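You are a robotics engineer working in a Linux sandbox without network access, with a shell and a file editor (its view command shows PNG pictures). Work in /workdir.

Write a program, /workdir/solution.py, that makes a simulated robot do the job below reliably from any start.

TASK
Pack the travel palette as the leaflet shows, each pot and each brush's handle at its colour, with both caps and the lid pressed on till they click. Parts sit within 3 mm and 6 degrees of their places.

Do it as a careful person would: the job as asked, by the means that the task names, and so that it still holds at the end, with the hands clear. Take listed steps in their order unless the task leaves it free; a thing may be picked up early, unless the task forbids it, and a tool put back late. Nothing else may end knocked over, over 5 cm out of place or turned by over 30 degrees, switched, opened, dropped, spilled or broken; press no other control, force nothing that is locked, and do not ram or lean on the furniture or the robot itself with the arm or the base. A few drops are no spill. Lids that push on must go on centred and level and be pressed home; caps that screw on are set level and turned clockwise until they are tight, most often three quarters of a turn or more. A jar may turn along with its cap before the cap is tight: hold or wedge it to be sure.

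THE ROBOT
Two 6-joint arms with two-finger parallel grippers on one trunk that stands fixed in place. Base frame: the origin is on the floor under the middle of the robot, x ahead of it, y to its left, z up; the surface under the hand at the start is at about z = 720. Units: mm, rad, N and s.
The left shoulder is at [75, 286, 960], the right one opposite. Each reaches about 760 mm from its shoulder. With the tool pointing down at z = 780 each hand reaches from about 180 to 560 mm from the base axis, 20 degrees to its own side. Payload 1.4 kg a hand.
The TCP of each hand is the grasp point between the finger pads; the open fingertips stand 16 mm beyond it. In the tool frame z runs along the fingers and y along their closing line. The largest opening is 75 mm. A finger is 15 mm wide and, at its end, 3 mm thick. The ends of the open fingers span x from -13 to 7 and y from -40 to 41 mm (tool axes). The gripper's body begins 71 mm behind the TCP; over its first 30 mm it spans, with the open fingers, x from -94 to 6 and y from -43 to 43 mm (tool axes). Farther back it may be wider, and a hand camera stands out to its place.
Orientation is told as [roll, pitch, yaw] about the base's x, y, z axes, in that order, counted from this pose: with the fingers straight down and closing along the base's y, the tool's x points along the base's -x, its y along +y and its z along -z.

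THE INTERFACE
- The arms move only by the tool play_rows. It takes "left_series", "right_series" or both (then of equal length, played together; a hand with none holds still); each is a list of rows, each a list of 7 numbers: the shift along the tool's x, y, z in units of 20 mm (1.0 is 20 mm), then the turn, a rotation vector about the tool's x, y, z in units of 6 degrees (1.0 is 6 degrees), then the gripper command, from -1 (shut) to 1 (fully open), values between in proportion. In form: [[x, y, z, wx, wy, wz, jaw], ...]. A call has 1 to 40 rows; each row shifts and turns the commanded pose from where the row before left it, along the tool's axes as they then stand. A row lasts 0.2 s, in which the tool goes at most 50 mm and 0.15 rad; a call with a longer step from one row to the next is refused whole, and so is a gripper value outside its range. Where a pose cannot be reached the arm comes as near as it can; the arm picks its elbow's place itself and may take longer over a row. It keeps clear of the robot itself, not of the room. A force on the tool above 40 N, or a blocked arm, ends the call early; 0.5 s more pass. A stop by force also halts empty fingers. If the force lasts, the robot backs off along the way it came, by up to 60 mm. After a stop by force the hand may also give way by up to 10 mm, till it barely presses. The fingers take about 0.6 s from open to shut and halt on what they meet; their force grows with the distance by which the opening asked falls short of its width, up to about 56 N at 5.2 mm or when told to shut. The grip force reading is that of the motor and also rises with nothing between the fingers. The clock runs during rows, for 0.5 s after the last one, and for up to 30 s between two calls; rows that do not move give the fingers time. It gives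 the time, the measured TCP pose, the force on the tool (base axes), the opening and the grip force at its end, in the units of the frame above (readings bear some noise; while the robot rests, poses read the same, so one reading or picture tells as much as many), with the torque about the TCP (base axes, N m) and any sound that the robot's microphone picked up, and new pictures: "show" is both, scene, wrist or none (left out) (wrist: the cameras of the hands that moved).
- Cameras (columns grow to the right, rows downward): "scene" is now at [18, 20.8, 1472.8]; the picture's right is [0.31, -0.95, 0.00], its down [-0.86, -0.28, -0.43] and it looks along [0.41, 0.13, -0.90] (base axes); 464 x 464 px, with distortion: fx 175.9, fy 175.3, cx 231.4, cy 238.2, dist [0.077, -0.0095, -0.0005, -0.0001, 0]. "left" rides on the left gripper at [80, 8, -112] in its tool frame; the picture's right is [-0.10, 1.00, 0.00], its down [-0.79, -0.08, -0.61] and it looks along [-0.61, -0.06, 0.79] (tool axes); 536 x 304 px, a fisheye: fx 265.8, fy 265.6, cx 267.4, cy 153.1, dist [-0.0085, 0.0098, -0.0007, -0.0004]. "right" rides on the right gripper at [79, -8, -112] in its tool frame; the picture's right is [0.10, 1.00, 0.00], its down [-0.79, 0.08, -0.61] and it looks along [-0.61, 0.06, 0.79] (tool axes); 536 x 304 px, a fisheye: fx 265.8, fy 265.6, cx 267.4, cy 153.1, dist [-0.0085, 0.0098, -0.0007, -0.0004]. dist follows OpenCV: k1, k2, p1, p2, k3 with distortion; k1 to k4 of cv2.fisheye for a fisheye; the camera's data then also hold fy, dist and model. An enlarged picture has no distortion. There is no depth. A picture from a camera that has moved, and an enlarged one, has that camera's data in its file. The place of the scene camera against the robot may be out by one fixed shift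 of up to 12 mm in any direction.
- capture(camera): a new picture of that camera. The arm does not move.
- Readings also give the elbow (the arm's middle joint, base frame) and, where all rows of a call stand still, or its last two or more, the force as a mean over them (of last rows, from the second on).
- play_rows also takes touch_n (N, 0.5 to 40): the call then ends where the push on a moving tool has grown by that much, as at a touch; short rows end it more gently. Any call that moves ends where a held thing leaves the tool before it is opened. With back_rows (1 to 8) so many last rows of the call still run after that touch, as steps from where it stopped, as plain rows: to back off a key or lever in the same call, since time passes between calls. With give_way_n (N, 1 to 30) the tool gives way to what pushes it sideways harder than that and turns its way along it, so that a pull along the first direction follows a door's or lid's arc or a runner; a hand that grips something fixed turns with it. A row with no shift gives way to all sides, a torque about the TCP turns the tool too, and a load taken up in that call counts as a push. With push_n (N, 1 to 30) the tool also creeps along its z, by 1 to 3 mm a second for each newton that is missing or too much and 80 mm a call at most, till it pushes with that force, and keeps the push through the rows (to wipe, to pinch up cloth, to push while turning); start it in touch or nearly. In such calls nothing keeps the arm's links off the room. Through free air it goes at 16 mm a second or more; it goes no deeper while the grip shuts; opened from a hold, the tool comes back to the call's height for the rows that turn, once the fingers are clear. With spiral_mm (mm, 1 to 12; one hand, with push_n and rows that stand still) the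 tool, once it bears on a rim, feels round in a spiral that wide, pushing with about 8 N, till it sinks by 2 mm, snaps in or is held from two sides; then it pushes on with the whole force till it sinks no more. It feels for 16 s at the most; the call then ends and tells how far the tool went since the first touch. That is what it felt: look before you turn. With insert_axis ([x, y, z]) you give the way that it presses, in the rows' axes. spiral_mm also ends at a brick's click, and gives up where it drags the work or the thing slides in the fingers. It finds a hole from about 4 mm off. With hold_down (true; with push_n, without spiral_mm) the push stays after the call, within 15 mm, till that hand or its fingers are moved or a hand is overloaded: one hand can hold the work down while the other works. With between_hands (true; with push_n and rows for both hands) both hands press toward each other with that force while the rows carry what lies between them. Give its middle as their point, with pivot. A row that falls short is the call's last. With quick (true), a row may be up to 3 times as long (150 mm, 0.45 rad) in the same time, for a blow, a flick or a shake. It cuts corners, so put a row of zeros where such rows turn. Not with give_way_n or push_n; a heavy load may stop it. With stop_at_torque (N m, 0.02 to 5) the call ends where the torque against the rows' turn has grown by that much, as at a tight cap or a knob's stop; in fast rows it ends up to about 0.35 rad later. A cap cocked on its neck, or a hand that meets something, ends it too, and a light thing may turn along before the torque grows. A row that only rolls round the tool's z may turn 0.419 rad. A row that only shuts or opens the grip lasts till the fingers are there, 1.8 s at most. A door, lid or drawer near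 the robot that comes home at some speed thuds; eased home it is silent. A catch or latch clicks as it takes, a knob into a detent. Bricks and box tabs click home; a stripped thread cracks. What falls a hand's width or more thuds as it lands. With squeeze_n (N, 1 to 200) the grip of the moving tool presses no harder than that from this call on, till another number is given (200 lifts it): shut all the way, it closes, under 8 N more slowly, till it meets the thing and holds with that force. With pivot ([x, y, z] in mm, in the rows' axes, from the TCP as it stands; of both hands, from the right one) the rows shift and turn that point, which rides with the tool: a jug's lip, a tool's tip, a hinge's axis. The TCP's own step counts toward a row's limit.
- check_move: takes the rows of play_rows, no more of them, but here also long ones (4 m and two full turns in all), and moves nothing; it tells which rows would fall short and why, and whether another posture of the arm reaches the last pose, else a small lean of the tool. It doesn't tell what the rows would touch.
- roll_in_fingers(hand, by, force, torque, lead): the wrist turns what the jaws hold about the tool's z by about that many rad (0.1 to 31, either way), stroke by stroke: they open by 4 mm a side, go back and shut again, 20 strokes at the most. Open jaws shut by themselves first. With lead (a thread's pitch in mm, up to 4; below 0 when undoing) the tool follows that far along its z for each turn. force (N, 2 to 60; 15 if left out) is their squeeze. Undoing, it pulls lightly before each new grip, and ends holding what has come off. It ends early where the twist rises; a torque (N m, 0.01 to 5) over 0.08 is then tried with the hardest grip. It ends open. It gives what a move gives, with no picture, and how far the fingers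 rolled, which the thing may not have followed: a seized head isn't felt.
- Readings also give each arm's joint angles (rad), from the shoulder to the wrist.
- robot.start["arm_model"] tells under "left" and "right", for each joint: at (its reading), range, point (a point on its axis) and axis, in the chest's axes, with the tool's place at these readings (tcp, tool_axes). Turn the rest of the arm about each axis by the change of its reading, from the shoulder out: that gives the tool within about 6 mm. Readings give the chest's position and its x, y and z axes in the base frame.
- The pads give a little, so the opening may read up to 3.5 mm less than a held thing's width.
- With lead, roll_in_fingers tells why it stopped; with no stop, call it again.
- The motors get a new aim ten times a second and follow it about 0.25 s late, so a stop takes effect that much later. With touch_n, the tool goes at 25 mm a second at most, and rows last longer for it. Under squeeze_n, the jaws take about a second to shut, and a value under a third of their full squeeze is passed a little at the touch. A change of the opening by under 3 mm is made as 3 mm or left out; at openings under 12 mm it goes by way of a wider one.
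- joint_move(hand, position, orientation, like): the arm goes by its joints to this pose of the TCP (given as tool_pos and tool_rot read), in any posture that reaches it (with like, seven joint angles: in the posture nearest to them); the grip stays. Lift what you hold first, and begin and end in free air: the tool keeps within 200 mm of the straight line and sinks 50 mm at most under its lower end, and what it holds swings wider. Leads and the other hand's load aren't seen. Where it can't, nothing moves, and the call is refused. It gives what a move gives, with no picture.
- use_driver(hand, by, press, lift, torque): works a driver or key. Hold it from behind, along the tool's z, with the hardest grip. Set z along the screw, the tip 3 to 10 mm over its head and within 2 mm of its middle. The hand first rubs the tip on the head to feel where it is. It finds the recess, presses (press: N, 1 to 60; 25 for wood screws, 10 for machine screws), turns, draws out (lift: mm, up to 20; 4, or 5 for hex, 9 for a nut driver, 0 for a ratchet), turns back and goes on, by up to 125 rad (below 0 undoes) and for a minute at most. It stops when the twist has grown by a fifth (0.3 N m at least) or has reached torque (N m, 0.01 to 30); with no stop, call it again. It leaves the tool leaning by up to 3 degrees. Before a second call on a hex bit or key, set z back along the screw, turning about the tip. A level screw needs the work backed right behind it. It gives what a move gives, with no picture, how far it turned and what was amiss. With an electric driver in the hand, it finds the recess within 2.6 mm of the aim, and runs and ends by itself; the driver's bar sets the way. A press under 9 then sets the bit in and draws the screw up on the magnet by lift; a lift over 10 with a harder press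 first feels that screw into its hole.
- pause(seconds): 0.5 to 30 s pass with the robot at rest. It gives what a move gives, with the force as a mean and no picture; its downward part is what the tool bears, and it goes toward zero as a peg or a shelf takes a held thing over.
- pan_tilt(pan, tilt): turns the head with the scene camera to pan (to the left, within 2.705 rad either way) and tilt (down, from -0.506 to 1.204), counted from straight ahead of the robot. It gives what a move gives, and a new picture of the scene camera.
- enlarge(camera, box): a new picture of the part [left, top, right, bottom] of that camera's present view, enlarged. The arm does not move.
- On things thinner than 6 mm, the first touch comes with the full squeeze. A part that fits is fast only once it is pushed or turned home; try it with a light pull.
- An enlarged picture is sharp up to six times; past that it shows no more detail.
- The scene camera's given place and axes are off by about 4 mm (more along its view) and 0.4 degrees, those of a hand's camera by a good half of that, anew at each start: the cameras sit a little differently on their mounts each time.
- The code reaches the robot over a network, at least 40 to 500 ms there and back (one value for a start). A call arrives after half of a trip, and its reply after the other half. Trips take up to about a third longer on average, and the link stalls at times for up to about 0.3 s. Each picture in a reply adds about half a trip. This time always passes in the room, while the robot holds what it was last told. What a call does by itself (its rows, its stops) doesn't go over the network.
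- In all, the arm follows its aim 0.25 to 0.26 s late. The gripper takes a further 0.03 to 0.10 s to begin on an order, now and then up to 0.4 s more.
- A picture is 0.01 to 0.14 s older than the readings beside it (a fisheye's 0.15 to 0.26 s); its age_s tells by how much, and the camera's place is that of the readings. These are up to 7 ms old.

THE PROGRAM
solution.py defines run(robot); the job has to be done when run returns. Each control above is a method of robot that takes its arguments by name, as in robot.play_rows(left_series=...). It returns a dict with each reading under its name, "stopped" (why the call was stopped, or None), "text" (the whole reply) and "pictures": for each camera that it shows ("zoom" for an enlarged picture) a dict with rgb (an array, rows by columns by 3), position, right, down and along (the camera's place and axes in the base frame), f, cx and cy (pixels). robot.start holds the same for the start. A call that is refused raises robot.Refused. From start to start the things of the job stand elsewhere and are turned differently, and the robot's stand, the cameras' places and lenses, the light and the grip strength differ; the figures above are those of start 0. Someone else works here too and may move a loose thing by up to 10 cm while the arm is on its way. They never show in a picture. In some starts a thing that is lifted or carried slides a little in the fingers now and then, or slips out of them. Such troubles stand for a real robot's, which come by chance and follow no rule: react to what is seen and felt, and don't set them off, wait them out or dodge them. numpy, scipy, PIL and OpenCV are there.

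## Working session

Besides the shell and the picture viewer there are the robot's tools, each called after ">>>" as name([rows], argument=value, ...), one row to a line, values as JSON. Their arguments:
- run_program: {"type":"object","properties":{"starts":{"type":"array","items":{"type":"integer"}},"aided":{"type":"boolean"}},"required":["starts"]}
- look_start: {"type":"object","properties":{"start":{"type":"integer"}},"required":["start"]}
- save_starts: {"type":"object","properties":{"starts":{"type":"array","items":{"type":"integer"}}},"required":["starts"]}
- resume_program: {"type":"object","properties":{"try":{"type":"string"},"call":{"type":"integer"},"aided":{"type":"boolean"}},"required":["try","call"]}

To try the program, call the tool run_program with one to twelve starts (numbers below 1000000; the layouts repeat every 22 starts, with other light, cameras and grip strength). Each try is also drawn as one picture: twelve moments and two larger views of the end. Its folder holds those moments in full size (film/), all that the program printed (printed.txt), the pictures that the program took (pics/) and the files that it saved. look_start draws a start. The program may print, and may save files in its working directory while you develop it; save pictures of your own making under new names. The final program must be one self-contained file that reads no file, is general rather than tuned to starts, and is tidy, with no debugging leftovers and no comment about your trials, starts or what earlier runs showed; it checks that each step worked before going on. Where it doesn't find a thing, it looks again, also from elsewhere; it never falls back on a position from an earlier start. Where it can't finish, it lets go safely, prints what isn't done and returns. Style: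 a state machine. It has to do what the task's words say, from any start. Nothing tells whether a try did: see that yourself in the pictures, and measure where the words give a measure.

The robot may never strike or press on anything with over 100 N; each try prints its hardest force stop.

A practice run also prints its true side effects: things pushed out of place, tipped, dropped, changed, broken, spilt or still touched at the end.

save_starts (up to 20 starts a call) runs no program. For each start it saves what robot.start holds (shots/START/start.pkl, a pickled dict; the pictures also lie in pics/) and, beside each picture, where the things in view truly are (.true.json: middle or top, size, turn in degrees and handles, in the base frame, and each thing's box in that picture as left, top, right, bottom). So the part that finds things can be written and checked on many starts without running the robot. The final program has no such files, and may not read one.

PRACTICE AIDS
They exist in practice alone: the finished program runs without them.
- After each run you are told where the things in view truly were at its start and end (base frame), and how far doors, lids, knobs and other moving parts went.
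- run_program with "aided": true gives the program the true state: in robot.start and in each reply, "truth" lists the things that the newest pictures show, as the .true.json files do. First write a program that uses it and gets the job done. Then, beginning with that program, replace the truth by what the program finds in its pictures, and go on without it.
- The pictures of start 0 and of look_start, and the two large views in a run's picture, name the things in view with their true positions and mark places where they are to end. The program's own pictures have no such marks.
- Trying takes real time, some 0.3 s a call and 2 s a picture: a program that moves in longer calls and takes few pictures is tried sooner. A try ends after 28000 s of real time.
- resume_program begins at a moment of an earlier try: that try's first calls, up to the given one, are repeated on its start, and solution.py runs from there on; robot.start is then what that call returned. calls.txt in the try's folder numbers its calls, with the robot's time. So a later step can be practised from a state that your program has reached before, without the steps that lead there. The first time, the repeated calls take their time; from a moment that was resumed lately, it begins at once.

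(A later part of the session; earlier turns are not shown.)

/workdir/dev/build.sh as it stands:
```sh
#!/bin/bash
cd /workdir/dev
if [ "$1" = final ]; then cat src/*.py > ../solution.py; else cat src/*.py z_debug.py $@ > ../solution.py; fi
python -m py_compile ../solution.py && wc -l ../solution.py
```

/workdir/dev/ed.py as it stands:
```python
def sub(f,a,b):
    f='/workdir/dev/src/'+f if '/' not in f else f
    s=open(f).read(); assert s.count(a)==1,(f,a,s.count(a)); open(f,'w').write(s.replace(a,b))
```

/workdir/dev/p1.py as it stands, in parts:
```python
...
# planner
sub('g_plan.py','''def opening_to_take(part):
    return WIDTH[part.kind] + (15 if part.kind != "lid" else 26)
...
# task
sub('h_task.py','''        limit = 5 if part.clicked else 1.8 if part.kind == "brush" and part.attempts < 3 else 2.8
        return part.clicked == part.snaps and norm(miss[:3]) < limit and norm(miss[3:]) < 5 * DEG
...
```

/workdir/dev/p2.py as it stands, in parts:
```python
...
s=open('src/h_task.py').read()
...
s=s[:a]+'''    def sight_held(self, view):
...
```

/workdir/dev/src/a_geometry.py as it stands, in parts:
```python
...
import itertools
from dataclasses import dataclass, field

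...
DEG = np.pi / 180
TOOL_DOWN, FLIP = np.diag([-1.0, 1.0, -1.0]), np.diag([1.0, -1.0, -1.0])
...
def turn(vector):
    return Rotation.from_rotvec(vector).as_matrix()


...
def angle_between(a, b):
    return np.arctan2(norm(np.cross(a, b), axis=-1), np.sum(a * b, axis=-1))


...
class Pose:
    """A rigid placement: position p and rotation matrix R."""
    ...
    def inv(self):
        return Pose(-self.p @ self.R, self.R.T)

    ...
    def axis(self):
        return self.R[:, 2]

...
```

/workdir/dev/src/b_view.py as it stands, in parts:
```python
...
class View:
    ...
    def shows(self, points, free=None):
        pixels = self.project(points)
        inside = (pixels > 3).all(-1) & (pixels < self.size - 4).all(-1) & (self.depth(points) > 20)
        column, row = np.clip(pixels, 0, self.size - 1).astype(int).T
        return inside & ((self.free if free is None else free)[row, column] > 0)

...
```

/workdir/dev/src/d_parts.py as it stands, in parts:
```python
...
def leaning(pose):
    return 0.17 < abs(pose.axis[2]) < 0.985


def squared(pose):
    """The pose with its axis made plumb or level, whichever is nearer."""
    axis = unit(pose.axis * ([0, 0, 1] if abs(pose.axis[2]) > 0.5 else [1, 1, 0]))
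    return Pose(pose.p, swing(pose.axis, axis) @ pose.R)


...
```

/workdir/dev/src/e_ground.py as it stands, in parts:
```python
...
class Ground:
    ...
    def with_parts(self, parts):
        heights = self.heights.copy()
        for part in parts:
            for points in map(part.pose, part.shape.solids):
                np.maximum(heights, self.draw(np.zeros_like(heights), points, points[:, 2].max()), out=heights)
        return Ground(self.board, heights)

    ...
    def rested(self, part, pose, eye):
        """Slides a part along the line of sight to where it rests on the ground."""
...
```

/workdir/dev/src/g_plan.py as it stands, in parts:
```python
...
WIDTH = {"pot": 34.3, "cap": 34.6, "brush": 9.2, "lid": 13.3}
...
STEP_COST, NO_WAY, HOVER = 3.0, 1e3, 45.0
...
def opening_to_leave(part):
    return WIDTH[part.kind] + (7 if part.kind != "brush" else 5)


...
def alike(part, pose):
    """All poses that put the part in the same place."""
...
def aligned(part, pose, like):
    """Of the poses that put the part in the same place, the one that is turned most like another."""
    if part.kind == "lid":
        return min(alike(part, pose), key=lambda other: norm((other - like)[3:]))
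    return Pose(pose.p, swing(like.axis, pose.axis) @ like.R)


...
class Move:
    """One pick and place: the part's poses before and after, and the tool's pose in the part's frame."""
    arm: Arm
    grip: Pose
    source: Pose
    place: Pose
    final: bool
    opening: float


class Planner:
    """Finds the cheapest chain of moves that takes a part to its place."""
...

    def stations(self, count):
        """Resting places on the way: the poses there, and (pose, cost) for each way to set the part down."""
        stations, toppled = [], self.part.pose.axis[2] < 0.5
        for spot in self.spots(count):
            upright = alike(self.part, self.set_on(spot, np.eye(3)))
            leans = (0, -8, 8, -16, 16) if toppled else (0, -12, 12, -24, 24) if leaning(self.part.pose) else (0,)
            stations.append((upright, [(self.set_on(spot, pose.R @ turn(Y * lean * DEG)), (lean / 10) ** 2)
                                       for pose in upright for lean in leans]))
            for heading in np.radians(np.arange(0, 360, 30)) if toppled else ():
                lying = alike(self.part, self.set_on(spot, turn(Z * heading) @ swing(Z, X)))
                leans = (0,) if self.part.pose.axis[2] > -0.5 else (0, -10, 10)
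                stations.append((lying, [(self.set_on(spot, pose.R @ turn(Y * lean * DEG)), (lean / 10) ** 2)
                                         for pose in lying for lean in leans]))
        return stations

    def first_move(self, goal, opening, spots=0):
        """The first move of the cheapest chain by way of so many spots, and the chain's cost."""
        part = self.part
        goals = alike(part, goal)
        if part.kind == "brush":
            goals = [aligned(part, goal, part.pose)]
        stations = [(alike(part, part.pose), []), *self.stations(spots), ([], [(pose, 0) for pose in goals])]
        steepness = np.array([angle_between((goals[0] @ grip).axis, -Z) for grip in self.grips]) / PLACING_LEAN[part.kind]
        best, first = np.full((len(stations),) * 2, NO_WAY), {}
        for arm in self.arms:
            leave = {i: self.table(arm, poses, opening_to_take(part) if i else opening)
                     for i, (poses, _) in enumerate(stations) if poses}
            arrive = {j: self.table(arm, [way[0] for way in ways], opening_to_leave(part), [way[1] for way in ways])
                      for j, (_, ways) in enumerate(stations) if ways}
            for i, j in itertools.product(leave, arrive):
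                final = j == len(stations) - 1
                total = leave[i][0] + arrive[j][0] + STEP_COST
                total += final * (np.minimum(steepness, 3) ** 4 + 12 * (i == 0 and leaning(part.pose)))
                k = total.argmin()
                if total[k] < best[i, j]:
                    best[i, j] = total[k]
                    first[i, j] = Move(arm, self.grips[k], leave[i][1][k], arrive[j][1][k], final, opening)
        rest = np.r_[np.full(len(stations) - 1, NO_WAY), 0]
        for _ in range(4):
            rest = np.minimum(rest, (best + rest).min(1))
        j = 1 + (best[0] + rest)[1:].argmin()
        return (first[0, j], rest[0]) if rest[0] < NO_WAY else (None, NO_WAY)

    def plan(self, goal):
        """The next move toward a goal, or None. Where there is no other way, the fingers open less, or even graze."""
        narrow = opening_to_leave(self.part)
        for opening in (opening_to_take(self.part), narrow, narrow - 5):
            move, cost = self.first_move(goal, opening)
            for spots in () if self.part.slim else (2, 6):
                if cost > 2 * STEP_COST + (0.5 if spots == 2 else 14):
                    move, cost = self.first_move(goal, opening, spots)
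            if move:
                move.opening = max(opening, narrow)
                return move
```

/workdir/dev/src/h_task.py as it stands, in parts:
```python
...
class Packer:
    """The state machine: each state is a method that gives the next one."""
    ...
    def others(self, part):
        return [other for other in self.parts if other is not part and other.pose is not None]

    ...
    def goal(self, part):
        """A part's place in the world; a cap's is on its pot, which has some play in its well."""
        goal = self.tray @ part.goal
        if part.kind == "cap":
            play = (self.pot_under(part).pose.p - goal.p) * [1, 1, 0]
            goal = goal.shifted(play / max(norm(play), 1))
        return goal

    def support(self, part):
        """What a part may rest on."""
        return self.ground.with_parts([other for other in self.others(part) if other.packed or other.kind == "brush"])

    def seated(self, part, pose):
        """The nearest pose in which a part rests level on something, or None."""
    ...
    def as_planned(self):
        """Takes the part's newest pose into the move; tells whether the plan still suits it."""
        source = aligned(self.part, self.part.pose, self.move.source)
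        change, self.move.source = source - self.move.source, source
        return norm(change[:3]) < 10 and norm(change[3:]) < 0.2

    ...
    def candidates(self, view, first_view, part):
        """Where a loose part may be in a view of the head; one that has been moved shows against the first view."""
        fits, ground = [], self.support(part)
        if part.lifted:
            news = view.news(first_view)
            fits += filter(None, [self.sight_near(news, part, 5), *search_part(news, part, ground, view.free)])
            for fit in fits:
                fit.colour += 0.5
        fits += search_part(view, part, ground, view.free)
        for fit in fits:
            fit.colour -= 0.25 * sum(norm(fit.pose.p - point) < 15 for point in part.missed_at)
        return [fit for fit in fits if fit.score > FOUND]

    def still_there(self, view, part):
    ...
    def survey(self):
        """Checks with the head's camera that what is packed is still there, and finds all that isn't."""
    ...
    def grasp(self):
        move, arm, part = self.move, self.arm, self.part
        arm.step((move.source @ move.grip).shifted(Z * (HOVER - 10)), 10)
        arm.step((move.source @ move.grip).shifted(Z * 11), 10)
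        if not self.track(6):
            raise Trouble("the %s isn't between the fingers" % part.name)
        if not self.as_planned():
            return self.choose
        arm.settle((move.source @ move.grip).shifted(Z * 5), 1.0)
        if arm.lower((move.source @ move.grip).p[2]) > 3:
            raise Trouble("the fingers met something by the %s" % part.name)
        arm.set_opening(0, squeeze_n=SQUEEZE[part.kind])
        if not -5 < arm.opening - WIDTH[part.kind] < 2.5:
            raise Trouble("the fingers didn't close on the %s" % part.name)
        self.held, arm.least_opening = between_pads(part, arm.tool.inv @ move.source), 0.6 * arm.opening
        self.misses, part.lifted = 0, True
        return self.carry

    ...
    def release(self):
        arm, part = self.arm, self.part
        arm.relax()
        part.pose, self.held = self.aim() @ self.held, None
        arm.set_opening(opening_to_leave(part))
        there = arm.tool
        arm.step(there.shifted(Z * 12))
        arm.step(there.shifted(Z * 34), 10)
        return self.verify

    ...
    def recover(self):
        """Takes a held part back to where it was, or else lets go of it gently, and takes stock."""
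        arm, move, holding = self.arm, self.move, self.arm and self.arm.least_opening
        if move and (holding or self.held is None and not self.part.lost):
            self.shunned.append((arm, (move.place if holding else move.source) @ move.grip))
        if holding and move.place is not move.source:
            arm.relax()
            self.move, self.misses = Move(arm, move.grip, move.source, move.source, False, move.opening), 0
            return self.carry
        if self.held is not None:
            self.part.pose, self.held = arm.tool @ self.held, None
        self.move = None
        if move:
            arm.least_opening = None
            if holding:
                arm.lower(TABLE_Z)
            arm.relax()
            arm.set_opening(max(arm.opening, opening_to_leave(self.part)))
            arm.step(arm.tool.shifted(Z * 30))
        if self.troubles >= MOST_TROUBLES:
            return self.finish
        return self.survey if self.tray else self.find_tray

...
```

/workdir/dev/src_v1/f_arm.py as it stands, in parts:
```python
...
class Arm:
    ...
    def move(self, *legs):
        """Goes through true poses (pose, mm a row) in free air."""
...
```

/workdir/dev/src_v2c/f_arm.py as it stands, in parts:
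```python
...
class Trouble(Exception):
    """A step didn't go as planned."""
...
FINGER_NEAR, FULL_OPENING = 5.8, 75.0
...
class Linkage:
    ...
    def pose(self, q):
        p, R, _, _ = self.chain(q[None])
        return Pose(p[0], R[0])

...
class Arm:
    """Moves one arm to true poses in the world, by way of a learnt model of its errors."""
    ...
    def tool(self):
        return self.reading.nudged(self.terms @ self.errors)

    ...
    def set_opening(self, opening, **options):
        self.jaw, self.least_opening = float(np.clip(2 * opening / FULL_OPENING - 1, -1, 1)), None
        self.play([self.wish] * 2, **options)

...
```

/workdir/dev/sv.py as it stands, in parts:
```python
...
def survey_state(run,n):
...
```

View /workdir/pics/m.png

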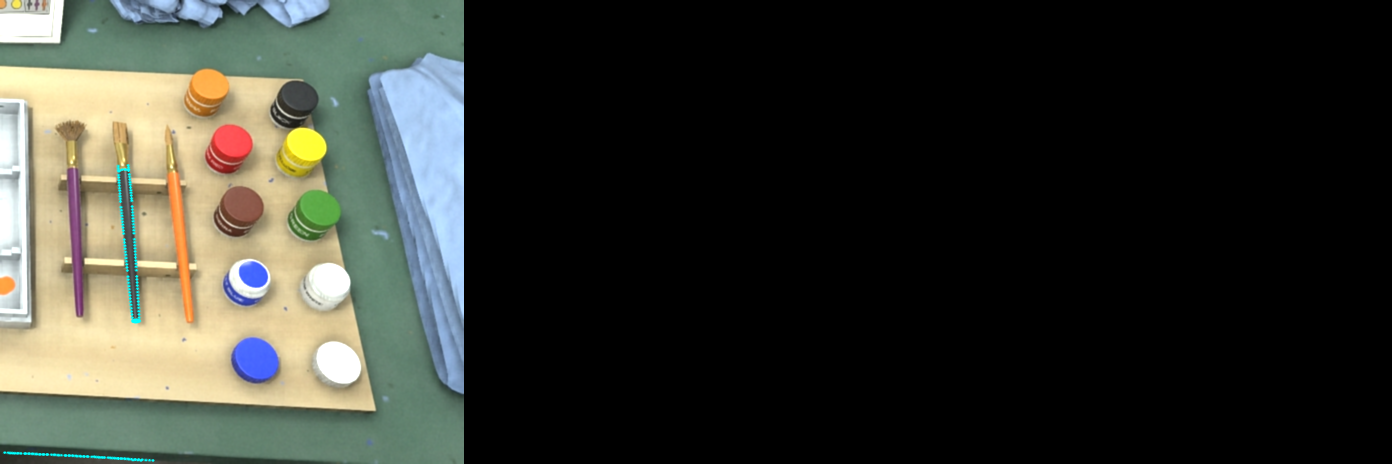

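```bash
cd /workdir/dev; export OMP_NUM_THREADS=1; python - <<'E'
from ed import sub
sub('h_task.py','''for point in part.missed_at)
''','''for point in part.missed_at)
            fit.colour -= 1 - view.shows(fit.pose(part.shape.hull), view.whole).mean()
''')
E
cat > t19.py <<'E'
"""plans from odd poses"""
from sv import *
def yp(P): return '%d/%d' % (np.degrees(np.arctan2(-P.R[0, 1], P.R[1, 1])), np.degrees(np.arcsin(-P.R[2, 0])))
def chain(P,part):
    out=[]
    for i in range(6):
        m=Planner(P.arms,P.ground.with_parts(P.others(part)),part,[]).plan(P.goal(part))
        if m is None: out.append('NONE'); break
        out.append('%s%s>%s t%.0f o%.0f'%(m.arm.hand[0],yp(m.source@m.grip),yp(m.place@m.grip),np.degrees(angle_between(m.place.axis,Z)),m.opening))
        if m.final: break
        part.pose=P.seated(part,squared(m.place))
    return ' | '.join(out)
if __name__=='__main__':
  rng=np.random.default_rng(int(sys.argv[1]))
  for run in sys.argv[2:]:
    P,V,T=survey_state(run,9); P.survey(); home=[p.pose for p in P.parts]; print(run,P.tray.p)
    for k in range(8):
        i=8+k if k<2 else rng.integers(0,8)
        for j,p in enumerate(P.parts): p.packed=j<i; p.pose=P.tray@p.goal if j<i else home[j]
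        part=P.parts[i]
        if k<2: part.pose=part.pose@Pose(R=FLIP); w='flip'
        else:
            a=rng.uniform(0,6.3); R=turn(np.array([np.cos(a),np.sin(a),0])*rng.choice([25,45,62,90])*DEG); w='well' if k<5 else 'brush' if k<7 else 'bay'
            p=P.goal(part).p+[*rng.uniform(-6,6,2),0] if k<5 else P.tray([rng.uniform(-80,80),rng.choice([-223,-269]) if k<7 else rng.uniform(-130,-92),30])
            part.pose=P.support(part).rested(part,Pose(p,R),p+Z*500)
        t=time.time(); print(' ',part.paint,w,P.tray.inv(part.pose.p).round(),'t%.0f'%np.degrees(angle_between(part.pose.axis,Z)),chain(P,part),'%.0fs'%(time.time()-t),flush=True)
E
python t19.py 0 022_start{440,450} > o1.txt 2>&1 & python t19.py 1 022_start{451,441} > o2.txt 2>&1; wait; cat o1.txt o2.txt
```

```text
022_start440 [461.84 182.1  729.  ]
  white flip [-158. -417.    6.] t180 r24/-34>59/45 t100 o50 | l-120/44>-120/-37 t8 o50 | l0/4>0/4 t0 o50 22s
  blue flip [-173. -346.    3.] t161 r-14/-31>59/40 t90 o50 | l-120/44>-120/-37 t8 o50 | l0/4>0/4 t0 o50 24s
  brown well [-81.  63.  34.] t62 l7/-21>-48/32 t8 o49 | l-48/0>-12/0 t0 o49 6s
  green well [76. 17. 23.] t90 NONE 52s
  orange well [-71.   8.  29.] t62 r67/31>108/-29 t0 o49 | l-48/0>-12/0 t0 o49 9s
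  blue brush [  37. -269.   35.] t90 r102/34>119/-39 t16 o49 | l-48/4>0/4 t0 o49 9s
  green brush [ -32. -269.   37.] t25 r36/14>59/-10 t0 o49 | l-48/5>-12/4 t0 o49 6s
  blue bay [ -60. -105.   37.] t45 l-74/-14>-48/29 t0 o49 | l-48/5>0/4 t0 o49 6s
022_start450 [506.13  83.73 729.  ]
  white flip [-130. -413.    6.] t180 r-23/50>-29/-30 t100 o50 | l-30/40>-156/-42 t8 o50 | l0/4>-12/4 t0 o50 26s
  blue flip [-157. -356.    6.] t180 r48/50>-29/-30 t100 o50 | l-30/40>-156/-42 t8 o50 | l0/14>-12/14 t0 o50 22s
  yellow well [-76. -34.  26.] t62 l-47/6>-131/-47 t8 o41 | l-12/9>-48/9 t0 o49 24s
  brown well [-73.  71.  22.] t90 l67/0>29/0 t90 o49 | r119/-39>24/42 t8 o49 | l-12/0>-12/0 t0 o49 28s
  orange well [-72.  15.  28.] t45 l-54/1>-36/45 t0 o49 | l-12/0>-12/0 t0 o49 4s
  blue brush [  62. -223.   38.] t45 r66/2>36/45 t0 o49 | l-24/20>-36/19 t0 o49 5s
  white brush [ -29. -269.   42.] t62 r39/-6>24/47 t8 o49 | l-12/9>-48/9 t0 o49 9s
  orange bay [-17. -96.  26.] t62 r-58/-13>59/-14 t90 o49 | r149/-44>36/37 t8 o49 | l-12/0>-12/0 t0 o49 31s
022_start451 [370.82 234.5  729.  ]
  white flip [-130. -412.    6.] t180 l36/-34>-90/45 t100 o50 | r-89/-40>144/42 t8 o50 | l-36/-15>12/-15 t0 o50 23s
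  blue flip [-171. -351.    4.] t153 l0/-28>-90/35 t90 o50 | r-89/-39>144/42 t8 o50 | l-48/-10>12/-10 t0 o50 27s
  blue well [ 71. 128.  31.] t62 l73/31>0/-29 t0 o49 | l-36/-14>-24/-15 t0 o49 6s
  green well [79. 13. 30.] t45 l43/-1>-156/40 t0 o49 | l-36/-14>0/-15 t0 o49 4s
  orange well [-72.  15.  29.] t62 r99/36>0/-25 t0 o49 | l-36/-19>0/-20 t0 o49 6s
  brown brush [ -31. -223.   23.] t45 NONE 28s
  blue brush [ -47. -223.   42.] t45 r133/19>0/-25 t0 o49 | l-36/-14>-24/-15 t0 o49 4s
  yellow bay [ -35. -112.   28.] t45 l0/14>0/-29 t0 o49 | l-36/-10>48/-10 t0 o49 6s
022_start441 [408.53  77.96 729.  ]
  white flip [-174. -426.    5.] t160 r11/-34>89/35 t90 o50 | l-90/49>48/-24 t16 o50 | l-59/0>-24/0 t0 o50 42s
  blue flip [-129. -346.    6.] t180 r-23/-34>89/45 t100 o50 | l-90/49>48/-24 t16 o50 | l-59/0>-12/0 t0 o50 39s
  red well [ 78. -39.  24.] t90 l-12/14>-59/14 t90 o41 | r-59/0>59/0 t90 o49 | r-29/-24>144/49 t16 o49 | l-12/-10>-131/-9 t0 o49 65s
  white well [-69. 123.  27.] t45 l-26/-19>-156/25 t0 o49 | l-12/-10>-24/-10 t0 o49 6s
  black well [78. 70. 30.] t25 l-36/14>-12/-10 t0 o49 | l-24/0>-12/0 t0 o49 5s
  brown brush [   5. -269.   33.] t90 r-75/-29>132/44 t16 o49 | l-12/-10>-12/-10 t0 o49 9s
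  blue brush [  56. -269.   39.] t45 r100/18>0/-25 t0 o49 | l-12/-10>48/-10 t0 o49 6s
  green bay [  54. -111.   28.] t62 r3/3>144/49 t16 o49 | l-12/-10>48/-10 t0 o49 7s
```

```bash
cd /workdir/dev; export OMP_NUM_THREADS=1; python - <<'E'
from ed import sub
sub('g_plan.py','''    final: bool
    opening: float
''','''    final: bool
    opening: float
    rough: bool = False
''')
sub('g_plan.py','''    def first_move(self, goal, opening, spots=0):''','''    def first_move(self, goal, opening, spots=0, rough=False):''')
sub('g_plan.py','''        stations = [(alike(part, part.pose), []), *self.stations(spots),''','''        sources = alike(part, Pose(part.pose.p) if rough else part.pose)
        stations = [(sources, []), *self.stations(spots, rough),''')
sub('g_plan.py','''12 * (i == 0 and leaning(part.pose)))''','''(i == 0) * (12 * leaning(part.pose) + NO_WAY * rough))''')
sub('g_plan.py','arrive[j][1][k], final, opening)','arrive[j][1][k], final, opening, rough)')
sub('g_plan.py','''    def stations(self, count):''','''    def stations(self, count, source):''')
sub('g_plan.py','self.stations(spots, rough)','self.stations(spots, sources[0])')
sub('g_plan.py','stations, toppled = [], self.part.pose.axis[2] < 0.5','stations, toppled = [], source.axis[2] < 0.5')
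sub('g_plan.py','if leaning(self.part.pose) else (0,)','if leaning(source) else (0,)')
sub('g_plan.py','(0,) if self.part.pose.axis[2] > -0.5','(0,) if source.axis[2] > -0.5')
sub('g_plan.py','''        """The next move toward a goal, or None. Where there is no other way, the fingers open less, or even graze."""''',
'''        """The next move toward a goal, or None.

        Where there is no other way the fingers open less, or graze, or take a pot about its middle however it lies.
        """''')
sub('g_plan.py','''                move.opening = max(opening, narrow)
                return move
''','''                move.opening = max(opening, narrow)
                return move
        moves = (self.first_move(goal, opening, 6, rough=True)[0] for opening in (60, 54, 48) if self.part.kind == "pot")
        return next(filter(None, moves), None)
''')
sub('h_task.py','''        source = aligned(self.part, self.part.pose, self.move.source)
        change, self.move.source = source - self.move.source, source
''','''        part, move = self.part, self.move
        source = aligned(part, Pose(part.pose.p) if move.rough else part.pose, move.source)
        change, move.source = source - move.source, source
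''')
sub('h_task.py','arm.opening - WIDTH[part.kind] < 2.5:','arm.opening - WIDTH[part.kind] < (16 if move.rough else 2.5):')
sub('h_task.py','''        arm.set_opening(opening_to_leave(part))
''','''        arm.set_opening(self.move.opening if self.move.rough else opening_to_leave(part))
''')
sub('h_task.py','Move(arm, move.grip, move.source, move.source, False, move.opening), 0','replace(move, place=move.source, final=False), 0')
sub('a_geometry.py','import dataclass, field','import dataclass, field, replace')
E
cat > t20.py <<'E'
from t19 import *
for run,i,p,R in [('022_start440',1,[76,17,26],turn(np.array([.7,.7,0])*np.pi/2)),('022_start451',6,[-31,-223,23],turn(np.array([.7,.7,0])*np.pi/4)),('022_start451',6,[-11,-223,17],turn(np.array([.7,.7,0])*np.pi/2))]:
    P,V,T=survey_state(run,9); P.survey()
    for j,q in enumerate(P.parts[:i]): q.packed=True; q.pose=P.tray@q.goal
    part=P.parts[i]; part.pose=Pose(P.tray(p),R); t=time.time(); print(chain(P,part),time.time()-t,flush=True)
E
python t20.py; python - <<'E'
from t19 import *
import cProfile,pstats
P,V,T=survey_state('022_start459',9); P.survey(); part=P.parts[2]
cProfile.run('Planner(P.arms,P.ground.with_parts(P.others(part)),part,[]).plan(P.goal(part))','/tmp/pr')
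pstats.Stats('/tmp/pr').sort_stats('cumtime').print_stats(14)
E
```

```text
l45/0>-30/0 t90 o49 | l-119/-34>-59/47 t8 o49 | l-48/4>-12/4 t0 o49 15.493305444717407
l-64/-1>-156/40 t0 o49 | l-36/-14>0/-15 t0 o49 3.4585373401641846
r84/0>59/0 t0 o60 | l-59/5>36/4 t0 o49 49.27441430091858
Sun Jan  3 09:53:21 2027    /tmp/pr

         2274179 function calls in 5.124 seconds

   Ordered by: cumulative time
   List reduced from 215 to 14 due to restriction <14>

   ncalls  tottime  percall  cumtime  percall filename:lineno(function)
        1    0.000    0.000    5.124    5.124 {built-in method builtins.exec}
        1    0.001    0.001    5.123    5.123 <string>:1(<module>)
        1    0.000    0.000    5.091    5.091 <string>:1440(plan)
        2    0.016    0.008    5.090    2.545 <string>:1411(first_move)
      112    0.012    0.000    4.421    0.039 <string>:1372(table)
      112    0.137    0.001    4.389    0.039 <string>:1348(costs)
      330    0.228    0.001    2.836    0.009 <string>:986(solve)
      110    0.006    0.000    2.622    0.024 <string>:1082(postures)
     2530    0.858    0.000    1.860    0.001 <string>:946(chain)
      453    0.101    0.000    1.161    0.003 <string>:807(under)
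    15400    0.033    0.000    0.832    0.000 <string>:931(skew)
     1870    0.251    0.000    0.741    0.000 <string>:32(turn_of)
        2    0.002    0.001    0.628    0.314 <string>:1396(stations)
```

```bash
cd /workdir/dev; cat > x4.py <<'E'
# dev only: drops parts on purpose to practise the recovery
_rng = np.random.default_rng(); _DROP = {'on': False, 'n': {}, 'm': None}
_tv = Packer.travel
def _travel(P, pose):
    k = P.part and P.part.name
    if P.held is not None and P.move.place is not P.move.source and _DROP['n'].get(k, 0) < 1 and _DROP['m'] is not P.move:
        _DROP['m'] = P.move
        if _rng.random() < dict(pot=.3 if P.part.paint != 'white' else .6, cap=.6, brush=.4, lid=.8)[P.part.kind]:
            _DROP['on'] = True; _DROP['n'][k] = 1; P.troubles -= 1
    _tv(P, pose)
Packer.travel = _travel
_pl = Arm.play
def _play(s, wishes, **k):
    if _DROP['on']:
        _DROP['on'] = False; n = min(int(_rng.integers(6, 10) if _rng.random() < .5 else _rng.integers(8, 16)), len(wishes) - 1)
        _pl(s, wishes[:n]); s.least_opening = None; s.jaw = 2 * (s.opening + 5) / FULL_OPENING - 1; _pl(s, (wishes + wishes[-1:])[n:n + 2])
        s.jaw = -1.0; _pl(s, [s.wish] * 3); print('DROPPED', PK.part.name, n, len(wishes), s.tool.p)
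        raise Trouble('dropped')
    _pl(s, wishes, **k)
Arm.play = _play
E
./build.sh x4.py; rm -rf ../data/018_* ../data/002_*
```

```text
2118 ../solution.py
```

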